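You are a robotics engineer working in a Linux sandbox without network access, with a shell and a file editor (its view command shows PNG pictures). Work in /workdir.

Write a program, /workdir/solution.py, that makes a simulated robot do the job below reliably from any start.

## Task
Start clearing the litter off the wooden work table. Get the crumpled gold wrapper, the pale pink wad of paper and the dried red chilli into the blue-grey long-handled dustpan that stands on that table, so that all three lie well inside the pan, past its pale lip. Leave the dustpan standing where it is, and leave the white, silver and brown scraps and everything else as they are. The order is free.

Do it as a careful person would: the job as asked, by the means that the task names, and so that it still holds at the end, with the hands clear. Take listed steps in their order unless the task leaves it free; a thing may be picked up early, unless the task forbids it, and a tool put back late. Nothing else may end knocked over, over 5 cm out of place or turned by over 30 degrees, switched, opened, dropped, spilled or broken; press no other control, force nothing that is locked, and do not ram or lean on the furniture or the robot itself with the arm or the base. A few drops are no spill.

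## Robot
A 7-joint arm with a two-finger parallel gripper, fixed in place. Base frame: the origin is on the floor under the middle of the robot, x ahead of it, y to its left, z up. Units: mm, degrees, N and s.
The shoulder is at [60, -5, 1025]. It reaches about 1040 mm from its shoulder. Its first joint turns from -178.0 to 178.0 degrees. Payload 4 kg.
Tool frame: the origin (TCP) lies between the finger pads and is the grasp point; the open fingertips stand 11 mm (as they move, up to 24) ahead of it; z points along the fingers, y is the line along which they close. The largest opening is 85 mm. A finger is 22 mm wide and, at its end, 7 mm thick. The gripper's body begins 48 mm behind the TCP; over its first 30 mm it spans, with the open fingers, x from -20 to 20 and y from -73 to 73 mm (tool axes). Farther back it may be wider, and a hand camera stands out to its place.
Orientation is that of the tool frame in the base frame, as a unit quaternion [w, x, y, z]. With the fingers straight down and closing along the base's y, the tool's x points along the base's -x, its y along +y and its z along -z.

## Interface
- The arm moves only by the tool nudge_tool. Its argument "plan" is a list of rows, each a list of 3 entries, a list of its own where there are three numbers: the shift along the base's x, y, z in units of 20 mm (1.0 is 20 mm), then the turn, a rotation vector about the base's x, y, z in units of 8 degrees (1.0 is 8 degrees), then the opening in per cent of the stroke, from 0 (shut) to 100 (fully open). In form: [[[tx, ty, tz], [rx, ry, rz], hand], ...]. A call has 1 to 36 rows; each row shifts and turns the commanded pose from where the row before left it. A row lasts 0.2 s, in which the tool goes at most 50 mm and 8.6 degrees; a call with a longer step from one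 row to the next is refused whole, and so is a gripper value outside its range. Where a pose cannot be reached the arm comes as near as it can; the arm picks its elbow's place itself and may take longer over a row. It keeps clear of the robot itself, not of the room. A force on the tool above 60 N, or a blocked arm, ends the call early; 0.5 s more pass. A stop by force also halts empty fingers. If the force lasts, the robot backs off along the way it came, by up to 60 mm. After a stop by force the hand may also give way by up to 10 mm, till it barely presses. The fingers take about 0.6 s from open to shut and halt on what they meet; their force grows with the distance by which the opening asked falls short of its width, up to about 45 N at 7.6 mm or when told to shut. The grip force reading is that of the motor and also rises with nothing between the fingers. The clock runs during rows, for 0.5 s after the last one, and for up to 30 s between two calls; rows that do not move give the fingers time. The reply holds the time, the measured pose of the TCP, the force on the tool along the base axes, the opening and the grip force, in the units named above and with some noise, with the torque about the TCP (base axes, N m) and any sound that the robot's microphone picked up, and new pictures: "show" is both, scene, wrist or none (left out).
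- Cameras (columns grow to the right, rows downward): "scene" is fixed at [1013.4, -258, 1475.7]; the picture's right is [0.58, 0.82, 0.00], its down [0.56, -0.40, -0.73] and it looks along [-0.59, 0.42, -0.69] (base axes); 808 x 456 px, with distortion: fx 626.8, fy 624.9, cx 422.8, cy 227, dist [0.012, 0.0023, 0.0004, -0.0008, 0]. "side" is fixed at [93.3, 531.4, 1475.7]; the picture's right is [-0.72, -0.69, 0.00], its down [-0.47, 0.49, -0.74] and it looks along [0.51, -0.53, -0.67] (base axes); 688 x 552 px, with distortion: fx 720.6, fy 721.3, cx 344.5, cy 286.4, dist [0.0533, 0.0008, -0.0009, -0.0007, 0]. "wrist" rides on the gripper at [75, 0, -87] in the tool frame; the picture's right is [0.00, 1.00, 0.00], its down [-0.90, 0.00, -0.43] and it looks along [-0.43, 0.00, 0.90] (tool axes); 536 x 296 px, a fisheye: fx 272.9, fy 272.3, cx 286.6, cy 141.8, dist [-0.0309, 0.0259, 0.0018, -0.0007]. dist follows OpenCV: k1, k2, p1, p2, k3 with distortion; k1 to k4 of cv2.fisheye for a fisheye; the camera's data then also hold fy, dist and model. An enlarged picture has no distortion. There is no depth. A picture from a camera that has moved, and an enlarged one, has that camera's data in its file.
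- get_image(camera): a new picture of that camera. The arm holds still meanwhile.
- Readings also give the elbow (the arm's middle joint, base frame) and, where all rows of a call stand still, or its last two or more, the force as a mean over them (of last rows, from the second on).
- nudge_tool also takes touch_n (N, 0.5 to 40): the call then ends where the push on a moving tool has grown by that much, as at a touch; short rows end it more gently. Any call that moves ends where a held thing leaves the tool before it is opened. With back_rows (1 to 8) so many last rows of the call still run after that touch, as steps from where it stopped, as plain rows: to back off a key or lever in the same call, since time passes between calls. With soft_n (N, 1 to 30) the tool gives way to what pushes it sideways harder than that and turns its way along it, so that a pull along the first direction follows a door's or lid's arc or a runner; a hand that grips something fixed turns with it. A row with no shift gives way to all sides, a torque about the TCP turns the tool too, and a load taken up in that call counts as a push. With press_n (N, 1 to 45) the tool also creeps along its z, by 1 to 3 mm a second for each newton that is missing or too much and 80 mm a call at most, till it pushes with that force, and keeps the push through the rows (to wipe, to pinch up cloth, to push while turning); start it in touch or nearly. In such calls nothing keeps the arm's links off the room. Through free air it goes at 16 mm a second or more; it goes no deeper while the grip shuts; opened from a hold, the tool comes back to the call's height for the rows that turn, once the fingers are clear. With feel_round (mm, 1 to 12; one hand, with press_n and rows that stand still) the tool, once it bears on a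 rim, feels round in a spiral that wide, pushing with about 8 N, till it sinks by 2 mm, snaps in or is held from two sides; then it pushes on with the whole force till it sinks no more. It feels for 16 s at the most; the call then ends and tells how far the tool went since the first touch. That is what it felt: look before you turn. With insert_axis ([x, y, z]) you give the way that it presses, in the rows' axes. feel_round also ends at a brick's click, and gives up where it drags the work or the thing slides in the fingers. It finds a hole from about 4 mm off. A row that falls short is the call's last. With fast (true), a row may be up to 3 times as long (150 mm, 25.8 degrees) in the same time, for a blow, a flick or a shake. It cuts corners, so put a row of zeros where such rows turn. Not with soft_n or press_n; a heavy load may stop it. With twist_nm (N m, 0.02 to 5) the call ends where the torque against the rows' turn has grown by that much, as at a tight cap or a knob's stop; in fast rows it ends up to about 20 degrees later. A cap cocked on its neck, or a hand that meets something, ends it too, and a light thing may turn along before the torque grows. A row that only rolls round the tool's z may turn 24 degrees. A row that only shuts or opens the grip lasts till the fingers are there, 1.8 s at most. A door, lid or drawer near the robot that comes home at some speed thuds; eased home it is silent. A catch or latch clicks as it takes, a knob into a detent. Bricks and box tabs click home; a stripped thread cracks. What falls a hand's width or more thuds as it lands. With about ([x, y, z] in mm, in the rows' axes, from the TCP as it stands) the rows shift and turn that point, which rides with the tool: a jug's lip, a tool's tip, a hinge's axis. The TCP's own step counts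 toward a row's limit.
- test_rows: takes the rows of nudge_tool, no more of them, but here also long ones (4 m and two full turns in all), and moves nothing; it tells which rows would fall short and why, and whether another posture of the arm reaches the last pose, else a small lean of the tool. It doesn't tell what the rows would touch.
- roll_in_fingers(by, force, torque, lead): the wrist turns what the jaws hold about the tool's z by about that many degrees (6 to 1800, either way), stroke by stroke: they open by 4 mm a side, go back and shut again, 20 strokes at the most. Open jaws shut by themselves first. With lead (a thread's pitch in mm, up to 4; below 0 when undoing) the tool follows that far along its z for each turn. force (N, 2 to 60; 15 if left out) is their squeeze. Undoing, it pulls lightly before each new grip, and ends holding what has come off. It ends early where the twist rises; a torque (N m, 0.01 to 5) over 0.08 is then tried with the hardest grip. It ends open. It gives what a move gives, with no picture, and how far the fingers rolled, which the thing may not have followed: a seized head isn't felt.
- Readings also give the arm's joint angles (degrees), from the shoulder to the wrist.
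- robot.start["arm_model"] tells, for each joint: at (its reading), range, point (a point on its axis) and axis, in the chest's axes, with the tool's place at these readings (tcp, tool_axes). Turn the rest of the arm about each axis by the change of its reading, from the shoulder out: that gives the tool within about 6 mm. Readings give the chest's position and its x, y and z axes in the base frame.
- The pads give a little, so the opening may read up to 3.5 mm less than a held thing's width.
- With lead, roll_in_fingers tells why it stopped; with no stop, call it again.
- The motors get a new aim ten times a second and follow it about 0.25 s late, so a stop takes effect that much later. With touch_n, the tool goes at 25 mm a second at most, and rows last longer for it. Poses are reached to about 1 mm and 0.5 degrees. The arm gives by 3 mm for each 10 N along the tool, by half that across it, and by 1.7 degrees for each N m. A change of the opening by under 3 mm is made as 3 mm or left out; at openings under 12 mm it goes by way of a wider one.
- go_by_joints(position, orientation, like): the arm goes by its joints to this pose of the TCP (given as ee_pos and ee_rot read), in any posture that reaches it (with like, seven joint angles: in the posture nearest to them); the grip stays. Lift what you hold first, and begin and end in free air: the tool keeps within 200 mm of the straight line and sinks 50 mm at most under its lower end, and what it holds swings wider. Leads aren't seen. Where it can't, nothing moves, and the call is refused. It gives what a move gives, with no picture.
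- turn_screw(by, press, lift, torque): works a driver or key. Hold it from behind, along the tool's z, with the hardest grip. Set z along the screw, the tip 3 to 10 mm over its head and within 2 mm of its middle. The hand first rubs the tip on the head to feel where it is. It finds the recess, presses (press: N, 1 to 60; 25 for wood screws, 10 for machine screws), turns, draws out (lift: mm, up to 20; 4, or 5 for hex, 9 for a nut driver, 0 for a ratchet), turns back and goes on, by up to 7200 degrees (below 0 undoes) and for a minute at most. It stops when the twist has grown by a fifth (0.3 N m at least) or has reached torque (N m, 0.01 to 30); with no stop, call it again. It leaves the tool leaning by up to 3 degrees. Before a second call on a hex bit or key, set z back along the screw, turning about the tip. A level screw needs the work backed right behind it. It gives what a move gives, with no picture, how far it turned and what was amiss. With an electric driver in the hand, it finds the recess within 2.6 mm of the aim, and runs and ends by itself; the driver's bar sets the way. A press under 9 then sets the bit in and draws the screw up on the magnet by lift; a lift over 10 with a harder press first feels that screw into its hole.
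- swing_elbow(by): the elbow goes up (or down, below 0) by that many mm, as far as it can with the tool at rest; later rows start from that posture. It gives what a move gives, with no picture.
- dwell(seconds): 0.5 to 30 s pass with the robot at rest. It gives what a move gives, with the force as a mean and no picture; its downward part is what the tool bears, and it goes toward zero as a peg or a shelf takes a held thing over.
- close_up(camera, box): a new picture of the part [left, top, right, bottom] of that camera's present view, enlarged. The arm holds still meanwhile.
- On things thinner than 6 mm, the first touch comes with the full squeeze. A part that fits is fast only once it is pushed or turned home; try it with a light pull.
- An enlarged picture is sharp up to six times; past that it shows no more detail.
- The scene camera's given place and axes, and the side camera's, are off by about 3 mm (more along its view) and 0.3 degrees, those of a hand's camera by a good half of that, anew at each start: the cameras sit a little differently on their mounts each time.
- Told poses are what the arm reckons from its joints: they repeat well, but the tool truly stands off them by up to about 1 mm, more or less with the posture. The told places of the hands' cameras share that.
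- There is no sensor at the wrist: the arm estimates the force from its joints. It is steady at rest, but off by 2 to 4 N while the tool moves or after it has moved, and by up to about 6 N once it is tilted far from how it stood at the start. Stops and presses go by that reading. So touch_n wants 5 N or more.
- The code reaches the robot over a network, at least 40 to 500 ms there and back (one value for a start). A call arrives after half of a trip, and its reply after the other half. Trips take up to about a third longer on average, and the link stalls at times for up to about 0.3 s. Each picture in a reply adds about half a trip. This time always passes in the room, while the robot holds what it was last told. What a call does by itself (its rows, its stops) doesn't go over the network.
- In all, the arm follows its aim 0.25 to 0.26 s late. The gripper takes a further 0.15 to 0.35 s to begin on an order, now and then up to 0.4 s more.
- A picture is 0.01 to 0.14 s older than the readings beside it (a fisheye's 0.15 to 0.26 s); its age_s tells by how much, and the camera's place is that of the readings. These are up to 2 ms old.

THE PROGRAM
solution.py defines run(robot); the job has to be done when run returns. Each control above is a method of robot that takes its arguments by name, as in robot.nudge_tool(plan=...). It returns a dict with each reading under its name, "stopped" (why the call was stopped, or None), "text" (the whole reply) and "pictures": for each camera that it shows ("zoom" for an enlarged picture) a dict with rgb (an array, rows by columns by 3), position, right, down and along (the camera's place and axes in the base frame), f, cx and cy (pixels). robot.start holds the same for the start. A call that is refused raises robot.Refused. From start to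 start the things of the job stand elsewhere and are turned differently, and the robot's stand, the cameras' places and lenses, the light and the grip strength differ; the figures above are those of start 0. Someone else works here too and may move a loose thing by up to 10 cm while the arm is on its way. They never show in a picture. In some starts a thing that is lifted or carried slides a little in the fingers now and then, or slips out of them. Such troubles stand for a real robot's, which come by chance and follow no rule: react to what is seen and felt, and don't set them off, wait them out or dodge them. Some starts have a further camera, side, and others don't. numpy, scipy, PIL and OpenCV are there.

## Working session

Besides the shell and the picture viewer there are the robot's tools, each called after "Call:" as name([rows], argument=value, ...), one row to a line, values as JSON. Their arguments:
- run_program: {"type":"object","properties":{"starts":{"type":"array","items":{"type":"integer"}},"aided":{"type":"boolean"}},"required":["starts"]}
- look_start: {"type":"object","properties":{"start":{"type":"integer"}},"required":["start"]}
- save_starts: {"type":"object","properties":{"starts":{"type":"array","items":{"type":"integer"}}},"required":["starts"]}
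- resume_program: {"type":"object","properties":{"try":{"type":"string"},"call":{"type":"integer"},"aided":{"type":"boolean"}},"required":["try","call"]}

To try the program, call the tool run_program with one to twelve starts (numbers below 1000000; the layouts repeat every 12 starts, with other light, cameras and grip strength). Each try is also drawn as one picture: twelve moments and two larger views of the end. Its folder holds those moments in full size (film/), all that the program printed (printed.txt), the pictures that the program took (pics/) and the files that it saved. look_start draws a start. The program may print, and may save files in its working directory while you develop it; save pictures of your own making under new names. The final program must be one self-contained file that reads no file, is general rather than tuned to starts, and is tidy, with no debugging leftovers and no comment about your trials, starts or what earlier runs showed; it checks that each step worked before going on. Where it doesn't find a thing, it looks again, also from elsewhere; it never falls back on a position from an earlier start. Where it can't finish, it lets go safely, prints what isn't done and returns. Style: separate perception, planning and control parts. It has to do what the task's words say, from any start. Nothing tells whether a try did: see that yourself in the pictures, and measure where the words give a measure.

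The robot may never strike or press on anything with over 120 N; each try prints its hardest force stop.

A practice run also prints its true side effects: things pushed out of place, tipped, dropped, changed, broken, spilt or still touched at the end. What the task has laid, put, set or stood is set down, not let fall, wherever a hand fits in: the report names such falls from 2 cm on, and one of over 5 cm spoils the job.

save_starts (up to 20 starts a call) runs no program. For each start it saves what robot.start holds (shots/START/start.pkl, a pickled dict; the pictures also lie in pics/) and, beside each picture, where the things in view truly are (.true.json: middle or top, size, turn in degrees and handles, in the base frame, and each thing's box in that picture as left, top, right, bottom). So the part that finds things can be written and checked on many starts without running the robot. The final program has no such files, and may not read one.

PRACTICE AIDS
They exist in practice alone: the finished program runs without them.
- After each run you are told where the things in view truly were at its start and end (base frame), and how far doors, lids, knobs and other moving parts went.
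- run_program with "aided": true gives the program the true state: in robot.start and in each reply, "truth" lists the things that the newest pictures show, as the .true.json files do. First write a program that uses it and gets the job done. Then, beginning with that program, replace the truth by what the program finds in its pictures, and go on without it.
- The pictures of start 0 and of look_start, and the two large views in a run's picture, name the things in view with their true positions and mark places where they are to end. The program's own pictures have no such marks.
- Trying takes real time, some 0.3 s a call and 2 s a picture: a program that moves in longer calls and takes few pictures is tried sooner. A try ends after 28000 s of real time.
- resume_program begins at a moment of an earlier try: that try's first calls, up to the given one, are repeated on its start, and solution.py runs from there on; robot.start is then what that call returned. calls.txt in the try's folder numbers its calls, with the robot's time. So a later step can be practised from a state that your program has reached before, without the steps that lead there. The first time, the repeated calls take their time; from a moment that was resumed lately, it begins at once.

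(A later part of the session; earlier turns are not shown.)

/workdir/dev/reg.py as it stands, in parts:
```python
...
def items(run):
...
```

Call:
run_program(starts=[300,301,302,303,304,305,306,307,308,309,310,311])

```text
start 300: the program ran to its end; ended at 148 s after 90 calls; force stops 0; side effects: none; picture: runs/032_start300/film.png
truly, at the start (base frame, mm): paper wad middle [665.0, 6.0, 793.0], turned -177.0 degrees; blue dustpan top [636.0, 325.0, 783.0], turned -45.0 degrees; toffee wrapper middle [515.0, 108.0, 791.0], turned -127.0 degrees; dried chilli middle [448.0, 119.0, 786.0], turned -138.0 degrees; paper scrap middle [788.0, 53.0, 781.0], its own corners [[814.0, 44.0, 780.0], [802.0, 66.0, 783.0], [768.0, 80.0, 786.0], [776.0, 26.0, 780.0]], 100% lying open; blue dustpan middle [669.0, 358.0, 1223.0], turned -45.0 degrees; seed husk middle [799.0, 191.0, 783.0], turned 73.0 degrees; seed husk middle [891.0, -71.0, 783.0], turned -21.0 degrees
truly, at the end (base frame, mm): paper wad middle [666.0, 302.0, 796.0], turned -173.0 degrees; blue dustpan top [636.0, 325.0, 783.0], turned -45.0 degrees; toffee wrapper middle [573.0, 331.0, 794.0], turned -136.0 degrees; dried chilli middle [620.0, 303.0, 789.0], turned -93.0 degrees; blue dustpan middle [669.0, 358.0, 1223.0], turned -45.0 degrees; seed husk middle [799.0, 191.0, 783.0], turned 73.0 degrees; foil shred middle [495.0, 453.0, 783.0], turned -68.0 degrees; bristles middle [729.0, 507.0, 810.0], turned to -0.9 degrees (shut -50.0, open 50.0); paper scrap middle [788.0, 53.0, 781.0], its own corners [[814.0, 44.0, 780.0], [802.0, 66.0, 783.0], [768.0, 80.0, 786.0], [776.0, 26.0, 780.0]], 100% lying open; grey bin lid button middle [538.0, 616.0, 1079.0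], slid to -0.0 (shut 0.0, open 4.0); paper wad middle [933.0, 269.0, 797.0], turned 135.0 degrees; bristles middle [769.0, 548.0, 810.0], turned to -0.9 degrees (shut -50.0, open 50.0); bristles middle [769.0, 548.0, 790.0], turned to 0.0 degrees (shut -50.0, open 50.0); paper wad middle [368.0, 495.0, 796.0], turned 10.0 degrees; grey bin middle [598.0, 664.0, 930.0], turned -45.0 degrees; grey bin lid middle [605.0, 683.0, 1086.0], turned to 0.8 degrees (shut 0.0, open 92.0)
truly, parts that move: bristles turns from -50 (shut) to 50 (open) degrees: -0.9 at the start, -0.9 to -0.9 on the way, -0.9 at the end; grey bin lid button slides from 0 (shut) to 4 (open) mm: -0 at the start, -0 to -0 on the way, -0 at the end; bristles turns from -50 (shut) to 50 (open) degrees: -0.9 at the start, -0.9 to -0.9 on the way, -0.9 at the end; bristles turns from -50 (shut) to 50 (open) degrees: 0 at the start, 0 to 0 on the way, 0 at the end; grey bin lid turns from 0 (shut) to 92 (open) degrees: 0.8 at the start, 0.8 to 0.8 on the way, 0.8 at the end
All three pieces lie well inside the dustpan.

start 301: the program ran to its end; ended at 178 s after 84 calls; force stops 0; side effects: none; picture: runs/032_start301/film.png
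truly, at the start (base frame, mm): paper wad middle [622.0, 112.0, 793.0], turned 113.0 degrees; blue dustpan top [636.0, 396.0, 783.0], turned -45.0 degrees; toffee wrapper middle [361.0, 181.0, 791.0], turned -87.0 degrees; dried chilli middle [426.0, 314.0, 786.0], turned 48.0 degrees; paper scrap middle [788.0, 123.0, 781.0], its own corners [[814.0, 115.0, 780.0], [802.0, 136.0, 783.0], [768.0, 151.0, 786.0], [776.0, 97.0, 780.0]], 100% lying open
truly, at the end (base frame, mm): paper wad middle [603.0, 425.0, 796.0], turned 128.0 degrees; blue dustpan top [636.0, 396.0, 783.0], turned -45.0 degrees; toffee wrapper middle [650.0, 333.0, 794.0], turned -21.0 degrees; dried chilli middle [656.0, 380.0, 789.0], turned 1.0 degrees; blue dustpan middle [669.0, 429.0, 1223.0], turned -45.0 degrees; grey bin lid button middle [538.0, 687.0, 1079.0], slid to -0.0 (shut 0.0, open 4.0); foil shred middle [495.0, 523.0, 783.0], turned -68.0 degrees; grey bin lid middle [605.0, 753.0, 1086.0], turned to 0.8 degrees (shut 0.0, open 92.0)
truly, parts that move: grey bin lid button slides from 0 (shut) to 4 (open) mm: -0 at the start, -0 to -0 on the way, -0 at the end; bristles turns from -50 (shut) to 50 (open) degrees: -0.9 at the start, -0.9 to -0.9 on the way, -0.9 at the end; bristles turns from -50 (shut) to 50 (open) degrees: 0 at the start, 0 to 0 on the way, 0 at the end; bristles turns from -50 (shut) to 50 (open) degrees: -0.9 at the start, -0.9 to -0.9 on the way, -0.9 at the end; bristles turns from -50 (shut) to 50 (open) degrees: 0 at the start, 0 to 0 on the way, 0 at the end; grey bin lid turns from 0 (shut) to 92 (open) degrees: 0.8 at the start, 0.8 to 0.8 on the way, 0.8 at the end
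All three pieces lie well inside the dustpan.

start 302: the program ran to its end; ended at 170 s after 84 calls; force stops 0; side effects: none; picture: runs/032_start302/film.png
truly, at the start (base frame, mm): paper wad middle [604.0, -95.0, 793.0], turned -94.0 degrees; blue dustpan top [672.0, 361.0, 783.0], turned -45.0 degrees; toffee wrapper middle [553.0, 229.0, 791.0], turned -85.0 degrees; dried chilli middle [447.0, 146.0, 786.0], turned 23.0 degrees; blue dustpan middle [705.0, 394.0, 1223.0], turned -45.0 degrees; paper scrap middle [824.0, 88.0, 781.0], its own corners [[849.0, 79.0, 780.0], [837.0, 101.0, 783.0], [803.0, 116.0, 786.0], [812.0, 61.0, 780.0]], 100% lying open
truly, at the end (base frame, mm): paper wad middle [637.0, 411.0, 796.0], turned -89.0 degrees; blue dustpan top [672.0, 361.0, 783.0], turned -45.0 degrees; toffee wrapper middle [680.0, 306.0, 794.0], turned -45.0 degrees; dried chilli middle [670.0, 349.0, 789.0], turned -18.0 degrees; blue dustpan middle [705.0, 394.0, 1223.0], turned -45.0 degrees; foil shred middle [530.0, 488.0, 783.0], turned -68.0 degrees; grey bin lid middle [640.0, 718.0, 1086.0], turned to 0.8 degrees (shut 0.0, open 92.0)
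truly, parts that move: grey bin lid turns from 0 (shut) to 92 (open) degrees: 0.8 at the start, 0.8 to 0.8 on the way, 0.8 at the end; bristles turns from -50 (shut) to 50 (open) degrees: -0.9 at the start, -0.9 to -0.9 on the way, -0.9 at the end; grey bin lid button slides from 0 (shut) to 4 (open) mm: -0 at the start, -0 to -0 on the way, -0 at the end; bristles turns from -50 (shut) to 50 (open) degrees: -0.9 at the start, -0.9 to -0.9 on the way, -0.9 at the end; bristles turns from -50 (shut) to 50 (open) degrees: 0 at the start, 0 to 0 on the way, 0 at the end; left work table drawer slides from 0 (shut) to 330 (open) mm: 0 at the start, 0 to 0 on the way, 0 at the end
All three pieces lie well inside the dustpan.

start 303: the program ran to its end; ended at 173 s after 82 calls; force stops 0; side effects: none; picture: runs/032_start303/film.png
truly, at the start (base frame, mm): paper wad middle [514.0, -474.0, 793.0], turned 136.0 degrees; blue dustpan top [680.0, -270.0, 783.0], turned -90.0 degrees; toffee wrapper middle [333.0, 62.0, 791.0], turned -9.0 degrees; dried chilli middle [389.0, -497.0, 786.0], turned 74.0 degrees; paper wad middle [610.0, 40.0, 796.0], turned -35.0 degrees; foil shred middle [670.0, -80.0, 783.0], turned -113.0 degrees; grey bin lid button middle [816.0, 5.0, 1079.0], slid to -0.0 (shut 0.0, open 4.0); blue dustpan middle [727.0, -270.0, 1223.0], turned -90.0 degrees; grey bin middle [893.0, -3.0, 930.0], turned -90.0 degrees; left work table drawer middle [506.0, -257.0, 662.0], slid to 0.0 (shut 0.0, open 330.0); grey bin lid middle [910.0, 5.0, 1086.0], turned to 0.8 degrees (shut 0.0, open 92.0)
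truly, at the end (base frame, mm): paper wad middle [681.0, -235.0, 796.0], turned 112.0 degrees; blue dustpan top [680.0, -270.0, 783.0], turned -90.0 degrees; toffee wrapper middle [696.0, -284.0, 794.0], turned -61.0 degrees; dried chilli middle [626.0, -250.0, 789.0], turned 93.0 degrees; blue dustpan middle [727.0, -270.0, 1223.0], turned -90.0 degrees; foil shred middle [670.0, -80.0, 783.0], turned -113.0 degrees; seed husk middle [700.0, -480.0, 783.0], turned 28.0 degrees; bristles middle [874.0, -206.0, 810.0], turned to -0.9 degrees (shut -50.0, open 50.0); grey bin lid button middle [816.0, 5.0, 1079.0], slid to -0.0 (shut 0.0, open 4.0); left work table drawer middle [506.0, -257.0, 662.0], slid to 0.0 (shut 0.0, open 330.0); paper scrap middle [595.0, -570.0, 781.0], its own corners [[607.0, -594.0, 780.0], [613.0, -570.0, 783.0], [600.0, -536.0, 786.0], [568.0, -580.0, 780.0]], 100% lying open; paper wad middle [610.0, 40.0, 796.0], turned -35.0 degrees; bristles middle [931.0, -206.0, 810.0], turned to -0.9 degrees (shut -50.0, open 50.0); bristles middle [931.0, -206.0, 790.0], turned to 0.0 degrees (shut -50.0, open 50.0); grey bin middle [893.0, -3.0, 930.0], turned -90.0 degrees; paper wad middle [850.0, -520.0, 797.0], turned 90.0 degrees
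truly, parts that move: grey bin lid button slides from 0 (shut) to 4 (open) mm: -0 at the start, -0 to -0 on the way, -0 at the end; left work table drawer slides from 0 (shut) to 330 (open) mm: 0 at the start, 0 to 0 on the way, 0 at the end; grey bin lid turns from 0 (shut) to 92 (open) degrees: 0.8 at the start, 0.8 to 0.8 on the way, 0.8 at the end; bristles turns from -50 (shut) to 50 (open) degrees: -0.9 at the start, -0.9 to -0.9 on the way, -0.9 at the end; bristles turns from -50 (shut) to 50 (open) degrees: -0.9 at the start, -0.9 to -0.9 on the way, -0.9 at the end; bristles turns from -50 (shut) to 50 (open) degrees: -0.9 at the start, -0.9 to -0.9 on the way, -0.9 at the end; bristles turns from -50 (shut) to 50 (open) degrees: -0.9 at the start, -0.9 to -0.9 on the way, -0.9 at the end; bristles turns from -50 (shut) to 50 (open) degrees: -0.9 at the start, -0.9 to -0.9 on the way, -0.9 at the end
All three pieces lie well inside the dustpan.

start 304: the program ran to its end; ended at 177 s after 93 calls; force stops 0; side effects: none; picture: runs/032_start304/film.png
truly, at the start (base frame, mm): paper wad middle [694.0, -44.0, 793.0], turned 141.0 degrees; blue dustpan top [636.0, 325.0, 783.0], turned -45.0 degrees; toffee wrapper middle [232.0, 423.0, 791.0], turned 174.0 degrees; dried chilli middle [330.0, 200.0, 786.0], turned -175.0 degrees; paper scrap middle [788.0, 53.0, 781.0], its own corners [[814.0, 44.0, 780.0], [802.0, 66.0, 783.0], [768.0, 80.0, 786.0], [776.0, 26.0, 780.0]], 100% lying open
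truly, at the end (base frame, mm): paper wad middle [618.0, 372.0, 796.0], turned -119.0 degrees; blue dustpan top [636.0, 325.0, 783.0], turned -45.0 degrees; toffee wrapper middle [643.0, 263.0, 794.0], turned 172.0 degrees; dried chilli middle [601.0, 333.0, 789.0], turned 161.0 degrees; blue dustpan middle [669.0, 358.0, 1223.0], turned -45.0 degrees; foil shred middle [495.0, 453.0, 783.0], turned -68.0 degrees; grey bin lid button middle [538.0, 616.0, 1079.0], slid to -0.0 (shut 0.0, open 4.0); bristles middle [729.0, 507.0, 810.0], turned to -0.9 degrees (shut -50.0, open 50.0); bristles middle [729.0, 508.0, 790.0], turned to 0.0 degrees (shut -50.0, open 50.0); seed husk middle [799.0, 191.0, 783.0], turned 73.0 degrees; paper wad middle [368.0, 495.0, 796.0], turned 10.0 degrees; grey bin middle [598.0, 664.0, 930.0], turned -45.0 degrees; bristles middle [769.0, 548.0, 810.0], turned to -0.9 degrees (shut -50.0, open 50.0); grey bin lid middle [605.0, 683.0, 1086.0], turned to 0.8 degrees (shut 0.0, open 92.0); bristles middle [769.0, 548.0, 790.0], turned to 0.0 degrees (shut -50.0, open 50.0); paper scrap middle [788.0, 53.0, 781.0], its own corners [[814.0, 44.0, 780.0], [802.0, 66.0, 783.0], [768.0, 80.0, 786.0], [776.0, 26.0, 780.0]], 100% lying open
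truly, parts that move: grey bin lid button slides from 0 (shut) to 4 (open) mm: -0 at the start, -0 to -0 on the way, -0 at the end; bristles turns from -50 (shut) to 50 (open) degrees: -0.9 at the start, -0.9 to -0.9 on the way, -0.9 at the end; bristles turns from -50 (shut) to 50 (open) degrees: 0 at the start, 0 to 0 on the way, 0 at the end; bristles turns from -50 (shut) to 50 (open) degrees: -0.9 at the start, -0.9 to -0.9 on the way, -0.9 at the end; bristles turns from -50 (shut) to 50 (open) degrees: 0 at the start, 0 to 0 on the way, 0 at the end; bristles turns from -50 (shut) to 50 (open) degrees: -0.9 at the start, -0.9 to -0.9 on the way, -0.9 at the end; bristles turns from -50 (shut) to 50 (open) degrees: 0 at the start, 0 to 0 on the way, 0 at the end; grey bin lid turns from 0 (shut) to 92 (open) degrees: 0.8 at the start, 0.8 to 0.8 on the way, 0.8 at the end
All three pieces lie well inside the dustpan.

start 305: the program ran to its end; ended at 156 s after 84 calls; force stops 0; side effects: none; picture: runs/032_start305/film.png
truly, at the start (base frame, mm): paper wad middle [541.0, 101.0, 793.0], turned -15.0 degrees; blue dustpan top [601.0, 361.0, 783.0], turned -45.0 degrees; toffee wrapper middle [338.0, 123.0, 791.0], turned 104.0 degrees; dried chilli middle [669.0, 137.0, 786.0], turned -5.0 degrees; paper scrap middle [753.0, 88.0, 781.0], its own corners [[778.0, 79.0, 780.0], [766.0, 101.0, 783.0], [733.0, 116.0, 786.0], [741.0, 61.0, 780.0]], 100% lying open
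truly, at the end (base frame, mm): paper wad middle [625.0, 338.0, 796.0], turned 3.0 degrees; blue dustpan top [601.0, 361.0, 783.0], turned -45.0 degrees; toffee wrapper middle [559.0, 376.0, 794.0], turned 133.0 degrees; dried chilli middle [579.0, 311.0, 789.0], turned -44.0 degrees; blue dustpan middle [634.0, 394.0, 1223.0], turned -45.0 degrees; seed husk middle [764.0, 226.0, 783.0], turned 73.0 degrees; foil shred middle [460.0, 488.0, 783.0], turned -68.0 degrees; bristles middle [693.0, 543.0, 810.0], turned to -0.9 degrees (shut -50.0, open 50.0); paper scrap middle [753.0, 88.0, 781.0], its own corners [[778.0, 79.0, 780.0], [766.0, 101.0, 783.0], [733.0, 116.0, 786.0], [741.0, 61.0, 780.0]], 100% lying open; bristles middle [693.0, 543.0, 790.0], turned to 0.0 degrees (shut -50.0, open 50.0); paper wad middle [898.0, 304.0, 797.0], turned 135.0 degrees; bristles middle [734.0, 583.0, 810.0], turned to -0.9 degrees (shut -50.0, open 50.0); bristles middle [734.0, 583.0, 790.0], turned to 0.0 degrees (shut -50.0, open 50.0); paper wad middle [332.0, 530.0, 796.0], turned 10.0 degrees; grey bin middle [563.0, 700.0, 930.0], turned -45.0 degrees; bristles middle [774.0, 624.0, 810.0], turned to -0.9 degrees (shut -50.0, open 50.0)
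truly, parts that move: bristles turns from -50 (shut) to 50 (open) degrees: -0.9 at the start, -0.9 to -0.9 on the way, -0.9 at the end; bristles turns from -50 (shut) to 50 (open) degrees: 0 at the start, 0 to 0 on the way, 0 at the end; bristles turns from -50 (shut) to 50 (open) degrees: -0.9 at the start, -0.9 to -0.9 on the way, -0.9 at the end; bristles turns from -50 (shut) to 50 (open) degrees: 0 at the start, 0 to 0 on the way, 0 at the end; bristles turns from -50 (shut) to 50 (open) degrees: -0.9 at the start, -0.9 to -0.9 on the way, -0.9 at the end
All three pieces lie well inside the dustpan.

start 306: the program ran to its end; ended at 183 s after 88 calls; force stops 0; side effects: none; picture: runs/032_start306/film.png
truly, at the start (base frame, mm): paper wad middle [665.0, -139.0, 793.0], turned -106.0 degrees; blue dustpan top [636.0, 325.0, 783.0], turned -45.0 degrees; toffee wrapper middle [234.0, 230.0, 791.0], turned -168.0 degrees; dried chilli middle [326.0, 120.0, 786.0], turned -24.0 degrees
truly, at the end (base frame, mm): paper wad middle [615.0, 373.0, 796.0], turned -107.0 degrees; blue dustpan top [636.0, 325.0, 783.0], turned -45.0 degrees; toffee wrapper middle [642.0, 266.0, 794.0], turned 176.0 degrees; dried chilli middle [647.0, 314.0, 789.0], turned -19.0 degrees; blue dustpan middle [669.0, 358.0, 1223.0], turned -45.0 degrees; seed husk middle [799.0, 191.0, 783.0], turned 73.0 degrees; foil shred middle [495.0, 453.0, 783.0], turned -68.0 degrees; bristles middle [729.0, 507.0, 810.0], turned to -0.9 degrees (shut -50.0, open 50.0); bristles middle [729.0, 508.0, 790.0], turned to 0.0 degrees (shut -50.0, open 50.0); paper scrap middle [788.0, 53.0, 781.0], its own corners [[814.0, 44.0, 780.0], [802.0, 66.0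, 783.0], [768.0, 80.0, 786.0], [776.0, 26.0, 780.0]], 100% lying open; grey bin lid button middle [538.0, 616.0, 1079.0], slid to -0.0 (shut 0.0, open 4.0); paper wad middle [933.0, 269.0, 797.0], turned 135.0 degrees; bristles middle [769.0, 548.0, 810.0], turned to -0.9 degrees (shut -50.0, open 50.0); bristles middle [769.0, 548.0, 790.0], turned to 0.0 degrees (shut -50.0, open 50.0); paper wad middle [368.0, 495.0, 796.0], turned 10.0 degrees; grey bin middle [598.0, 664.0, 930.0], turned -45.0 degrees
truly, parts that move: grey bin lid button slides from 0 (shut) to 4 (open) mm: -0 at the start, -0 to -0 on the way, -0 at the end; bristles turns from -50 (shut) to 50 (open) degrees: -0.9 at the start, -0.9 to -0.9 on the way, -0.9 at the end; bristles turns from -50 (shut) to 50 (open) degrees: 0 at the start, 0 to 0 on the way, 0 at the end; bristles turns from -50 (shut) to 50 (open) degrees: -0.9 at the start, -0.9 to -0.9 on the way, -0.9 at the end; bristles turns from -50 (shut) to 50 (open) degrees: 0 at the start, 0 to 0 on the way, 0 at the end; bristles turns from -50 (shut) to 50 (open) degrees: -0.9 at the start, -0.9 to -0.9 on the way, -0.9 at the end; bristles turns from -50 (shut) to 50 (open) degrees: 0 at the start, 0 to 0 on the way, 0 at the end
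All three pieces lie well inside the dustpan.

start 307: the program ran to its end; ended at 196 s after 85 calls; force stops 0; side effects: none; picture: runs/032_start307/film.png
truly, at the start (base frame, mm): paper wad middle [800.0, -18.0, 793.0], turned 53.0 degrees; blue dustpan top [743.0, 312.0, 783.0], turned 139.0 degrees; toffee wrapper middle [358.0, 195.0, 791.0], turned 148.0 degrees; dried chilli middle [431.0, 102.0, 786.0], turned 54.0 degrees; blue dustpan middle [712.0, 277.0, 1223.0], turned 139.0 degrees; paper wad middle [438.0, 495.0, 796.0], turned 10.0 degrees; grey bin lid button middle [609.0, 616.0, 1079.0], slid to -0.0 (shut 0.0, open 4.0); foil shred middle [566.0, 453.0, 783.0], turned -68.0 degrees
truly, at the end (base frame, mm): paper wad middle [689.0, 342.0, 796.0], turned 142.0 degrees; blue dustpan top [743.0, 312.0, 783.0], turned 139.0 degrees; toffee wrapper middle [759.0, 352.0, 794.0], turned 79.0 degrees; dried chilli middle [729.0, 358.0, 789.0], turned 96.0 degrees; grey bin lid button middle [609.0, 616.0, 1079.0], slid to -0.0 (shut 0.0, open 4.0); blue dustpan middle [712.0, 277.0, 1223.0], turned 139.0 degrees; grey bin lid middle [676.0, 683.0, 1086.0], turned to 0.8 degrees (shut 0.0, open 92.0); grey bin middle [669.0, 664.0, 930.0], turned -45.0 degrees; foil shred middle [566.0, 453.0, 783.0], turned -68.0 degrees; paper wad middle [438.0, 495.0, 796.0], turned 10.0 degrees; bristles middle [799.0, 507.0, 810.0], turned to -0.9 degrees (shut -50.0, open 50.0); bristles middle [799.0, 508.0, 790.0], turned to 0.0 degrees (shut -50.0, open 50.0)
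truly, parts that move: grey bin lid button slides from 0 (shut) to 4 (open) mm: -0 at the start, -0 to -0 on the way, -0 at the end; grey bin lid turns from 0 (shut) to 92 (open) degrees: 0.8 at the start, 0.8 to 0.8 on the way, 0.8 at the end; bristles turns from -50 (shut) to 50 (open) degrees: -0.9 at the start, -0.9 to -0.9 on the way, -0.9 at the end; bristles turns from -50 (shut) to 50 (open) degrees: 0 at the start, 0 to 0 on the way, 0 at the end; bristles turns from -50 (shut) to 50 (open) degrees: -0.9 at the start, -0.9 to -0.9 on the way, -0.9 at the end; bristles turns from -50 (shut) to 50 (open) degrees: 0 at the start, 0 to 0 on the way, 0 at the end; left work table drawer slides from 0 (shut) to 330 (open) mm: 0 at the start, 0 to 0 on the way, 0 at the end; bristles turns from -50 (shut) to 50 (open) degrees: -0.9 at the start, -0.9 to -0.9 on the way, -0.9 at the end
All three pieces lie well inside the dustpan.

start 308: the program ran to its end; ended at 149 s after 88 calls; force stops 0; side effects: none; picture: runs/032_start308/film.png
truly, at the start (base frame, mm): paper wad middle [613.0, -71.0, 793.0], turned 179.0 degrees; blue dustpan top [601.0, 361.0, 783.0], turned -45.0 degrees; toffee wrapper middle [216.0, 402.0, 791.0], turned -140.0 degrees; dried chilli middle [461.0, 192.0, 786.0], turned -81.0 degrees; paper scrap middle [753.0, 88.0, 781.0], its own corners [[778.0, 79.0, 780.0], [766.0, 101.0, 783.0], [733.0, 116.0, 786.0], [741.0, 61.0, 780.0]], 100% lying open
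truly, at the end (base frame, mm): paper wad middle [652.0, 330.0, 796.0], turned 171.0 degrees; blue dustpan top [601.0, 361.0, 783.0], turned -45.0 degrees; toffee wrapper middle [541.0, 362.0, 794.0], turned -131.0 degrees; dried chilli middle [605.0, 325.0, 789.0], turned -75.0 degrees; blue dustpan middle [634.0, 394.0, 1223.0], turned -45.0 degrees; seed husk middle [764.0, 226.0, 783.0], turned 73.0 degrees; foil shred middle [460.0, 488.0, 783.0], turned -68.0 degrees; bristles middle [693.0, 543.0, 810.0], turned to -0.9 degrees (shut -50.0, open 50.0); paper scrap middle [753.0, 88.0, 781.0], its own corners [[778.0, 79.0, 780.0], [766.0, 101.0, 783.0], [733.0, 116.0, 786.0], [741.0, 61.0, 780.0]], 100% lying open; bristles middle [693.0, 543.0, 790.0], turned to 0.0 degrees (shut -50.0, open 50.0); grey bin lid button middle [503.0, 651.0, 1079.0], slid to -0.0 (shut 0.0, open 4.0); paper wad middle [898.0, 304.0, 797.0], turned 135.0 degrees; bristles middle [734.0, 583.0, 810.0], turned to -0.9 degrees (shut -50.0, open 50.0); bristles middle [734.0, 583.0, 790.0], turned to 0.0 degrees (shut -50.0, open 50.0); paper wad middle [332.0, 530.0, 796.0], turned 10.0 degrees; grey bin middle [563.0, 700.0, 930.0], turned -45.0 degrees
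truly, parts that move: grey bin lid button slides from 0 (shut) to 4 (open) mm: -0 at the start, -0 to -0 on the way, -0 at the end; bristles turns from -50 (shut) to 50 (open) degrees: -0.9 at the start, -0.9 to -0.9 on the way, -0.9 at the end; bristles turns from -50 (shut) to 50 (open) degrees: 0 at the start, 0 to 0 on the way, 0 at the end; bristles turns from -50 (shut) to 50 (open) degrees: -0.9 at the start, -0.9 to -0.9 on the way, -0.9 at the end; bristles turns from -50 (shut) to 50 (open) degrees: 0 at the start, 0 to 0 on the way, 0 at the end; bristles turns from -50 (shut) to 50 (open) degrees: -0.9 at the start, -0.9 to -0.9 on the way, -0.9 at the end; bristles turns from -50 (shut) to 50 (open) degrees: 0 at the start, 0 to 0 on the way, 0 at the end
All three pieces lie well inside the dustpan.

start 309: the program ran to its end; ended at 148 s after 82 calls; force stops 0; side effects: none; picture: runs/032_start309/film.png
truly, at the start (base frame, mm): paper wad middle [713.0, -178.0, 793.0], turned 134.0 degrees; blue dustpan top [601.0, 361.0, 783.0], turned -45.0 degrees; toffee wrapper middle [103.0, 357.0, 791.0], turned 78.0 degrees; dried chilli middle [642.0, 144.0, 786.0], turned 24.0 degrees
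truly, at the end (base frame, mm): paper wad middle [558.0, 396.0, 796.0], turned 143.0 degrees; blue dustpan top [601.0, 361.0, 783.0], turned -45.0 degrees; toffee wrapper middle [613.0, 285.0, 794.0], turned -168.0 degrees; dried chilli middle [616.0, 340.0, 789.0], turned 0.0 degrees; blue dustpan middle [634.0, 394.0, 1223.0], turned -45.0 degrees; foil shred middle [460.0, 488.0, 783.0], turned -68.0 degrees; seed husk middle [764.0, 226.0, 783.0], turned 73.0 degrees; grey bin lid button middle [503.0, 651.0, 1079.0], slid to -0.0 (shut 0.0, open 4.0); bristles middle [693.0, 543.0, 810.0], turned to -0.9 degrees (shut -50.0, open 50.0); bristles middle [693.0, 543.0, 790.0], turned to 0.0 degrees (shut -50.0, open 50.0); paper scrap middle [753.0, 88.0, 781.0], its own corners [[778.0, 79.0, 780.0], [766.0, 101.0, 783.0], [733.0, 116.0, 786.0], [741.0, 61.0, 780.0]], 100% lying open; paper wad middle [332.0, 530.0, 796.0], turned 10.0 degrees; bristles middle [734.0, 583.0, 810.0], turned to -0.9 degrees (shut -50.0, open 50.0); bristles middle [734.0, 583.0, 790.0], turned to 0.0 degrees (shut -50.0, open 50.0); grey bin middle [563.0, 700.0, 930.0], turned -45.0 degrees; paper wad middle [898.0, 304.0, 797.0], turned 135.0 degrees
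truly, parts that move: grey bin lid button slides from 0 (shut) to 4 (open) mm: -0 at the start, -0 to -0 on the way, -0 at the end; bristles turns from -50 (shut) to 50 (open) degrees: -0.9 at the start, -0.9 to -0.9 on the way, -0.9 at the end; bristles turns from -50 (shut) to 50 (open) degrees: 0 at the start, 0 to 0 on the way, 0 at the end; bristles turns from -50 (shut) to 50 (open) degrees: -0.9 at the start, -0.9 to -0.9 on the way, -0.9 at the end; bristles turns from -50 (shut) to 50 (open) degrees: 0 at the start, 0 to 0 on the way, 0 at the end; bristles turns from -50 (shut) to 50 (open) degrees: -0.9 at the start, -0.9 to -0.9 on the way, -0.9 at the end; bristles turns from -50 (shut) to 50 (open) degrees: 0 at the start, 0 to 0 on the way, 0 at the end
All three pieces lie well inside the dustpan.

start 310: the program ran to its end; ended at 172 s after 84 calls; force stops 0; side effects: none; picture: runs/032_start310/film.png
truly, at the start (base frame, mm): paper wad middle [675.0, -170.0, 793.0], turned 151.0 degrees; blue dustpan top [636.0, 325.0, 783.0], turned -45.0 degrees; toffee wrapper middle [243.0, 423.0, 791.0], turned -43.0 degrees; dried chilli middle [420.0, 41.0, 786.0], turned 95.0 degrees; blue dustpan middle [669.0, 358.0, 1223.0], turned -45.0 degrees; foil shred middle [495.0, 453.0, 783.0], turned -68.0 degrees; paper wad middle [368.0, 495.0, 796.0], turned 10.0 degrees; grey bin lid button middle [538.0, 616.0, 1079.0], slid to -0.0 (shut 0.0, open 4.0); bristles middle [729.0, 507.0, 810.0], turned to -0.9 degrees (shut -50.0, open 50.0); grey bin middle [598.0, 664.0, 930.0], turned -45.0 degrees; bristles middle [729.0, 508.0, 790.0], turned to 0.0 degrees (shut -50.0, open 50.0); grey bin lid middle [605.0, 683.0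, 1086.0], turned to 0.8 degrees (shut 0.0, open 92.0); bristles middle [769.0, 548.0, 810.0], turned to -0.9 degrees (shut -50.0, open 50.0)
truly, at the end (base frame, mm): paper wad middle [683.0, 286.0, 796.0], turned -179.0 degrees; blue dustpan top [636.0, 325.0, 783.0], turned -45.0 degrees; toffee wrapper middle [590.0, 317.0, 794.0], turned -103.0 degrees; dried chilli middle [625.0, 333.0, 789.0], turned 101.0 degrees; blue dustpan middle [669.0, 358.0, 1223.0], turned -45.0 degrees; seed husk middle [799.0, 191.0, 783.0], turned 73.0 degrees; foil shred middle [495.0, 453.0, 783.0], turned -68.0 degrees; bristles middle [729.0, 507.0, 810.0], turned to -0.9 degrees (shut -50.0, open 50.0); paper scrap middle [788.0, 53.0, 781.0], its own corners [[814.0, 44.0, 780.0], [802.0, 66.0, 783.0], [768.0, 80.0, 786.0], [776.0, 26.0, 780.0]], 100% lying open; bristles middle [729.0, 508.0, 790.0], turned to 0.0 degrees (shut -50.0, open 50.0); paper wad middle [933.0, 269.0, 797.0], turned 135.0 degrees; grey bin lid button middle [538.0, 616.0, 1079.0], slid to -0.0 (shut 0.0, open 4.0); bristles middle [769.0, 548.0, 810.0], turned to -0.9 degrees (shut -50.0, open 50.0); bristles middle [769.0, 548.0, 790.0], turned to 0.0 degrees (shut -50.0, open 50.0); paper wad middle [368.0, 495.0, 796.0], turned 10.0 degrees; grey bin middle [598.0, 664.0, 930.0], turned -45.0 degrees
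truly, parts that move: grey bin lid button slides from 0 (shut) to 4 (open) mm: -0 at the start, -0 to -0 on the way, -0 at the end; bristles turns from -50 (shut) to 50 (open) degrees: -0.9 at the start, -0.9 to -0.9 on the way, -0.9 at the end; bristles turns from -50 (shut) to 50 (open) degrees: 0 at the start, 0 to 0 on the way, 0 at the end; grey bin lid turns from 0 (shut) to 92 (open) degrees: 0.8 at the start, 0.8 to 0.8 on the way, 0.8 at the end; bristles turns from -50 (shut) to 50 (open) degrees: -0.9 at the start, -0.9 to -0.9 on the way, -0.9 at the end; bristles turns from -50 (shut) to 50 (open) degrees: 0 at the start, 0 to 0 on the way, 0 at the end; bristles turns from -50 (shut) to 50 (open) degrees: -0.9 at the start, -0.9 to -0.9 on the way, -0.9 at the end; bristles turns from -50 (shut) to 50 (open) degrees: -0.9 at the start, -0.9 to -0.9 on the way, -0.9 at the end
All three pieces lie well inside the dustpan.

start 311: the program ran to its end; ended at 161 s after 85 calls; force stops 0; side effects: none; picture: runs/032_start311/film.png
truly, at the start (base frame, mm): paper wad middle [819.0, 109.0, 793.0], turned 126.0 degrees; blue dustpan top [636.0, 325.0, 783.0], turned -45.0 degrees; toffee wrapper middle [319.0, 291.0, 791.0], turned 19.0 degrees; dried chilli middle [316.0, 159.0, 786.0], turned 92.0 degrees; paper wad middle [368.0, 495.0, 796.0], turned 10.0 degrees; foil shred middle [495.0, 453.0, 783.0], turned -68.0 degrees; grey bin lid button middle [538.0, 616.0, 1079.0], slid to -0.0 (shut 0.0, open 4.0); blue dustpan middle [669.0, 358.0, 1223.0], turned -45.0 degrees
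truly, at the end (base frame, mm): paper wad middle [687.0, 289.0, 796.0], turned 113.0 degrees; blue dustpan top [636.0, 325.0, 783.0], turned -45.0 degrees; toffee wrapper middle [587.0, 319.0, 794.0], turned -102.0 degrees; dried chilli middle [624.0, 334.0, 789.0], turned 101.0 degrees; blue dustpan middle [669.0, 358.0, 1223.0], turned -45.0 degrees; seed husk middle [799.0, 191.0, 783.0], turned 73.0 degrees; foil shred middle [495.0, 453.0, 783.0], turned -68.0 degrees; bristles middle [729.0, 507.0, 810.0], turned to -0.9 degrees (shut -50.0, open 50.0); paper scrap middle [788.0, 53.0, 781.0], its own corners [[814.0, 44.0, 780.0], [802.0, 66.0, 783.0], [768.0, 80.0, 786.0], [776.0, 26.0, 780.0]], 100% lying open; bristles middle [729.0, 508.0, 790.0], turned to 0.0 degrees (shut -50.0, open 50.0); grey bin lid button middle [538.0, 616.0, 1079.0], slid to -0.0 (shut 0.0, open 4.0); paper wad middle [933.0, 269.0, 797.0], turned 135.0 degrees; bristles middle [769.0, 548.0, 810.0], turned to -0.9 degrees (shut -50.0, open 50.0); bristles middle [769.0, 548.0, 790.0], turned to 0.0 degrees (shut -50.0, open 50.0); paper wad middle [368.0, 495.0, 796.0], turned 10.0 degrees; grey bin middle [598.0, 664.0, 930.0], turned -45.0 degrees
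truly, parts that move: grey bin lid button slides from 0 (shut) to 4 (open) mm: -0 at the start, -0 to -0 on the way, -0 at the end; grey bin lid turns from 0 (shut) to 92 (open) degrees: 0.8 at the start, 0.8 to 0.8 on the way, 0.8 at the end; bristles turns from -50 (shut) to 50 (open) degrees: -0.9 at the start, -0.9 to -0.9 on the way, -0.9 at the end; bristles turns from -50 (shut) to 50 (open) degrees: 0 at the start, 0 to 0 on the way, 0 at the end; bristles turns from -50 (shut) to 50 (open) degrees: -0.9 at the start, -0.9 to -0.9 on the way, -0.9 at the end; bristles turns from -50 (shut) to 50 (open) degrees: 0 at the start, 0 to 0 on the way, 0 at the end; bristles turns from -50 (shut) to 50 (open) degrees: -0.9 at the start, -0.9 to -0.9 on the way, -0.9 at the end; bristles turns from -50 (shut) to 50 (open) degrees: 0 at the start, 0 to 0 on the way, 0 at the end
All three pieces lie well inside the dustpan.
```

```bash
cd /workdir && cat > /tmp/chk.py <<'E'
import numpy as np
R={300:((636,325,-45),(666,302),(573,331),(620,303)),
301:((636,396,-45),(603,425),(650,333),(656,380)),
302:((672,361,-45),(637,411),(680,306),(670,349)),
303:((680,-270,-90),(681,-235),(696,-284),(626,-250)),
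304:((636,325,-45),(618,372),(643,263),(601,333)),
305:((601,361,-45),(625,338),(559,376),(579,311)),
306:((636,325,-45),(615,373),(642,266),(647,314)),
307:((743,312,139),(689,342),(759,352),(729,358)),
308:((601,361,-45),(652,330),(541,362),(605,325)),
309:((601,361,-45),(558,396),(613,285),(616,340)),
310:((636,325,-45),(683,286),(590,317),(625,333)),
311:((636,325,-45),(687,289),(587,319),(624,334))}
for s,(p,*o) in R.items():
    a=np.radians(p[2]);c,n=np.cos(a),np.sin(a)
    print(s,[(round(c*(x-p[0])+n*(y-p[1])),round(-n*(x-p[0])+c*(y-p[1]))) for x,y in o])
E
python3 /tmp/chk.py; for s in $(seq 300 311); do echo "== $s: $(cat runs/032_start$s/printed.txt | tr '\n' '|')"; grep -c . runs/032_start$s/calls.txt; done; head -c 1500 runs/032_start304/calls.txt
```

```text
300 [(37, 5), (-49, -40), (4, -27)]
301 [(-44, -3), (54, -35), (25, 3)]
302 [(-60, 11), (45, -33), (7, -10)]
303 [(-35, 1), (14, 16), (-20, -54)]
304 [(-46, 21), (49, -39), (-30, -19)]
305 [(33, 1), (-40, -19), (20, -51)]
306 [(-49, 19), (46, -37), (16, 0)]
307 [(60, 13), (14, -41), (41, -26)]
308 [(58, 14), (-43, -42), (28, -23)]
309 [(-55, -6), (62, -45), (25, -4)]
310 [(61, 6), (-27, -38), (-13, -2)]
311 [(62, 11), (-30, -39), (-15, -2)]
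== 300: All three pieces lie well inside the dustpan.|
90
== 301: All three pieces lie well inside the dustpan.|
84
== 302: All three pieces lie well inside the dustpan.|
84
== 303: All three pieces lie well inside the dustpan.|
82
== 304: All three pieces lie well inside the dustpan.|
93
== 305: All three pieces lie well inside the dustpan.|
84
== 306: All three pieces lie well inside the dustpan.|
88
== 307: All three pieces lie well inside the dustpan.|
85
== 308: All three pieces lie well inside the dustpan.|
88
== 309: All three pieces lie well inside the dustpan.|
82
== 310: All three pieces lie well inside the dustpan.|
84
== 311: All three pieces lie well inside the dustpan.|
85
1 7.1 s go_by_joints
2 11.5 s nudge_tool
3 11.8 s get_image
4 12.3 s get_image
5 13.2 s get_image
6 14.2 s get_image
7 14.7 s get_image
8 15.1 s get_image
9 20.5 s nudge_tool
10 20.7 s get_image
11 23.1 s nudge_tool
12 23.4 s get_image
13 25.7 s nudge_tool
14 31.7 s nudge_tool
15 33.1 s nudge_tool
16 34.7 s nudge_tool
17 36.1 s nudge_tool
18 37.4 s nudge_tool
19 38.9 s nudge_tool
20 40.3 s nudge_tool
21 41.8 s nudge_tool
22 43.4 s nudge_tool
23 44.9 s nudge_tool
24 47.1 s nudge_tool
25 47.3 s get_image
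26 52.9 s nudge_tool
27 53.1 s get_image
28 53.6 s get_image
29 56.7 s nudge_tool
30 58.1 s nudge_tool
31 59.6 s nudge_tool
32 61.6 s nudge_tool
33 61.9 s get_image
34 62.3 s get_image
35 63.1 s get_image
36 63.5 s get_image
37 64.0 s get_image
38 70.2 s nudge_tool
39 70.4 s get_image
40 72.6 s nudge_tool
41 73.0 s get_image
42 75.1 s nudge_tool
43 81.2 s nudge_tool
44 82.6 s nudge_tool
45 83.9 s nudge_tool
46 85.3 s nudge_tool
47 86.8 s nudge_tool
48 88.5 s nudge_tool
49 90.2 s nudge_tool
50 91.8 s nudge_tool
51 93.2 s nudge_tool
52 94.5 s nudge_tool
53 96.7 s nudge_tool
54 96.9 s get_image
55 104.0 s nudge_tool
56 104.2 s get_image
57 104.7 s get_image
58 108.0 s nudge_tool
59 109.4 s nudge_tool
60 111.1 s nudge_tool
61 113.1 s nudge_tool
62 113.3 s get_image
63 114.0 s get_image
64 121.2 s nudge_tool
65 121.5 s get_image
66 124.3 s nudge_tool
67 124.6 s get_image
68 126.8 s nudge_tool
69 132.9 s nudge_tool
70 134.3 s nudge_tool
71 135.9 s nudge_tool
72 137.1 s nudge_tool
73 
```

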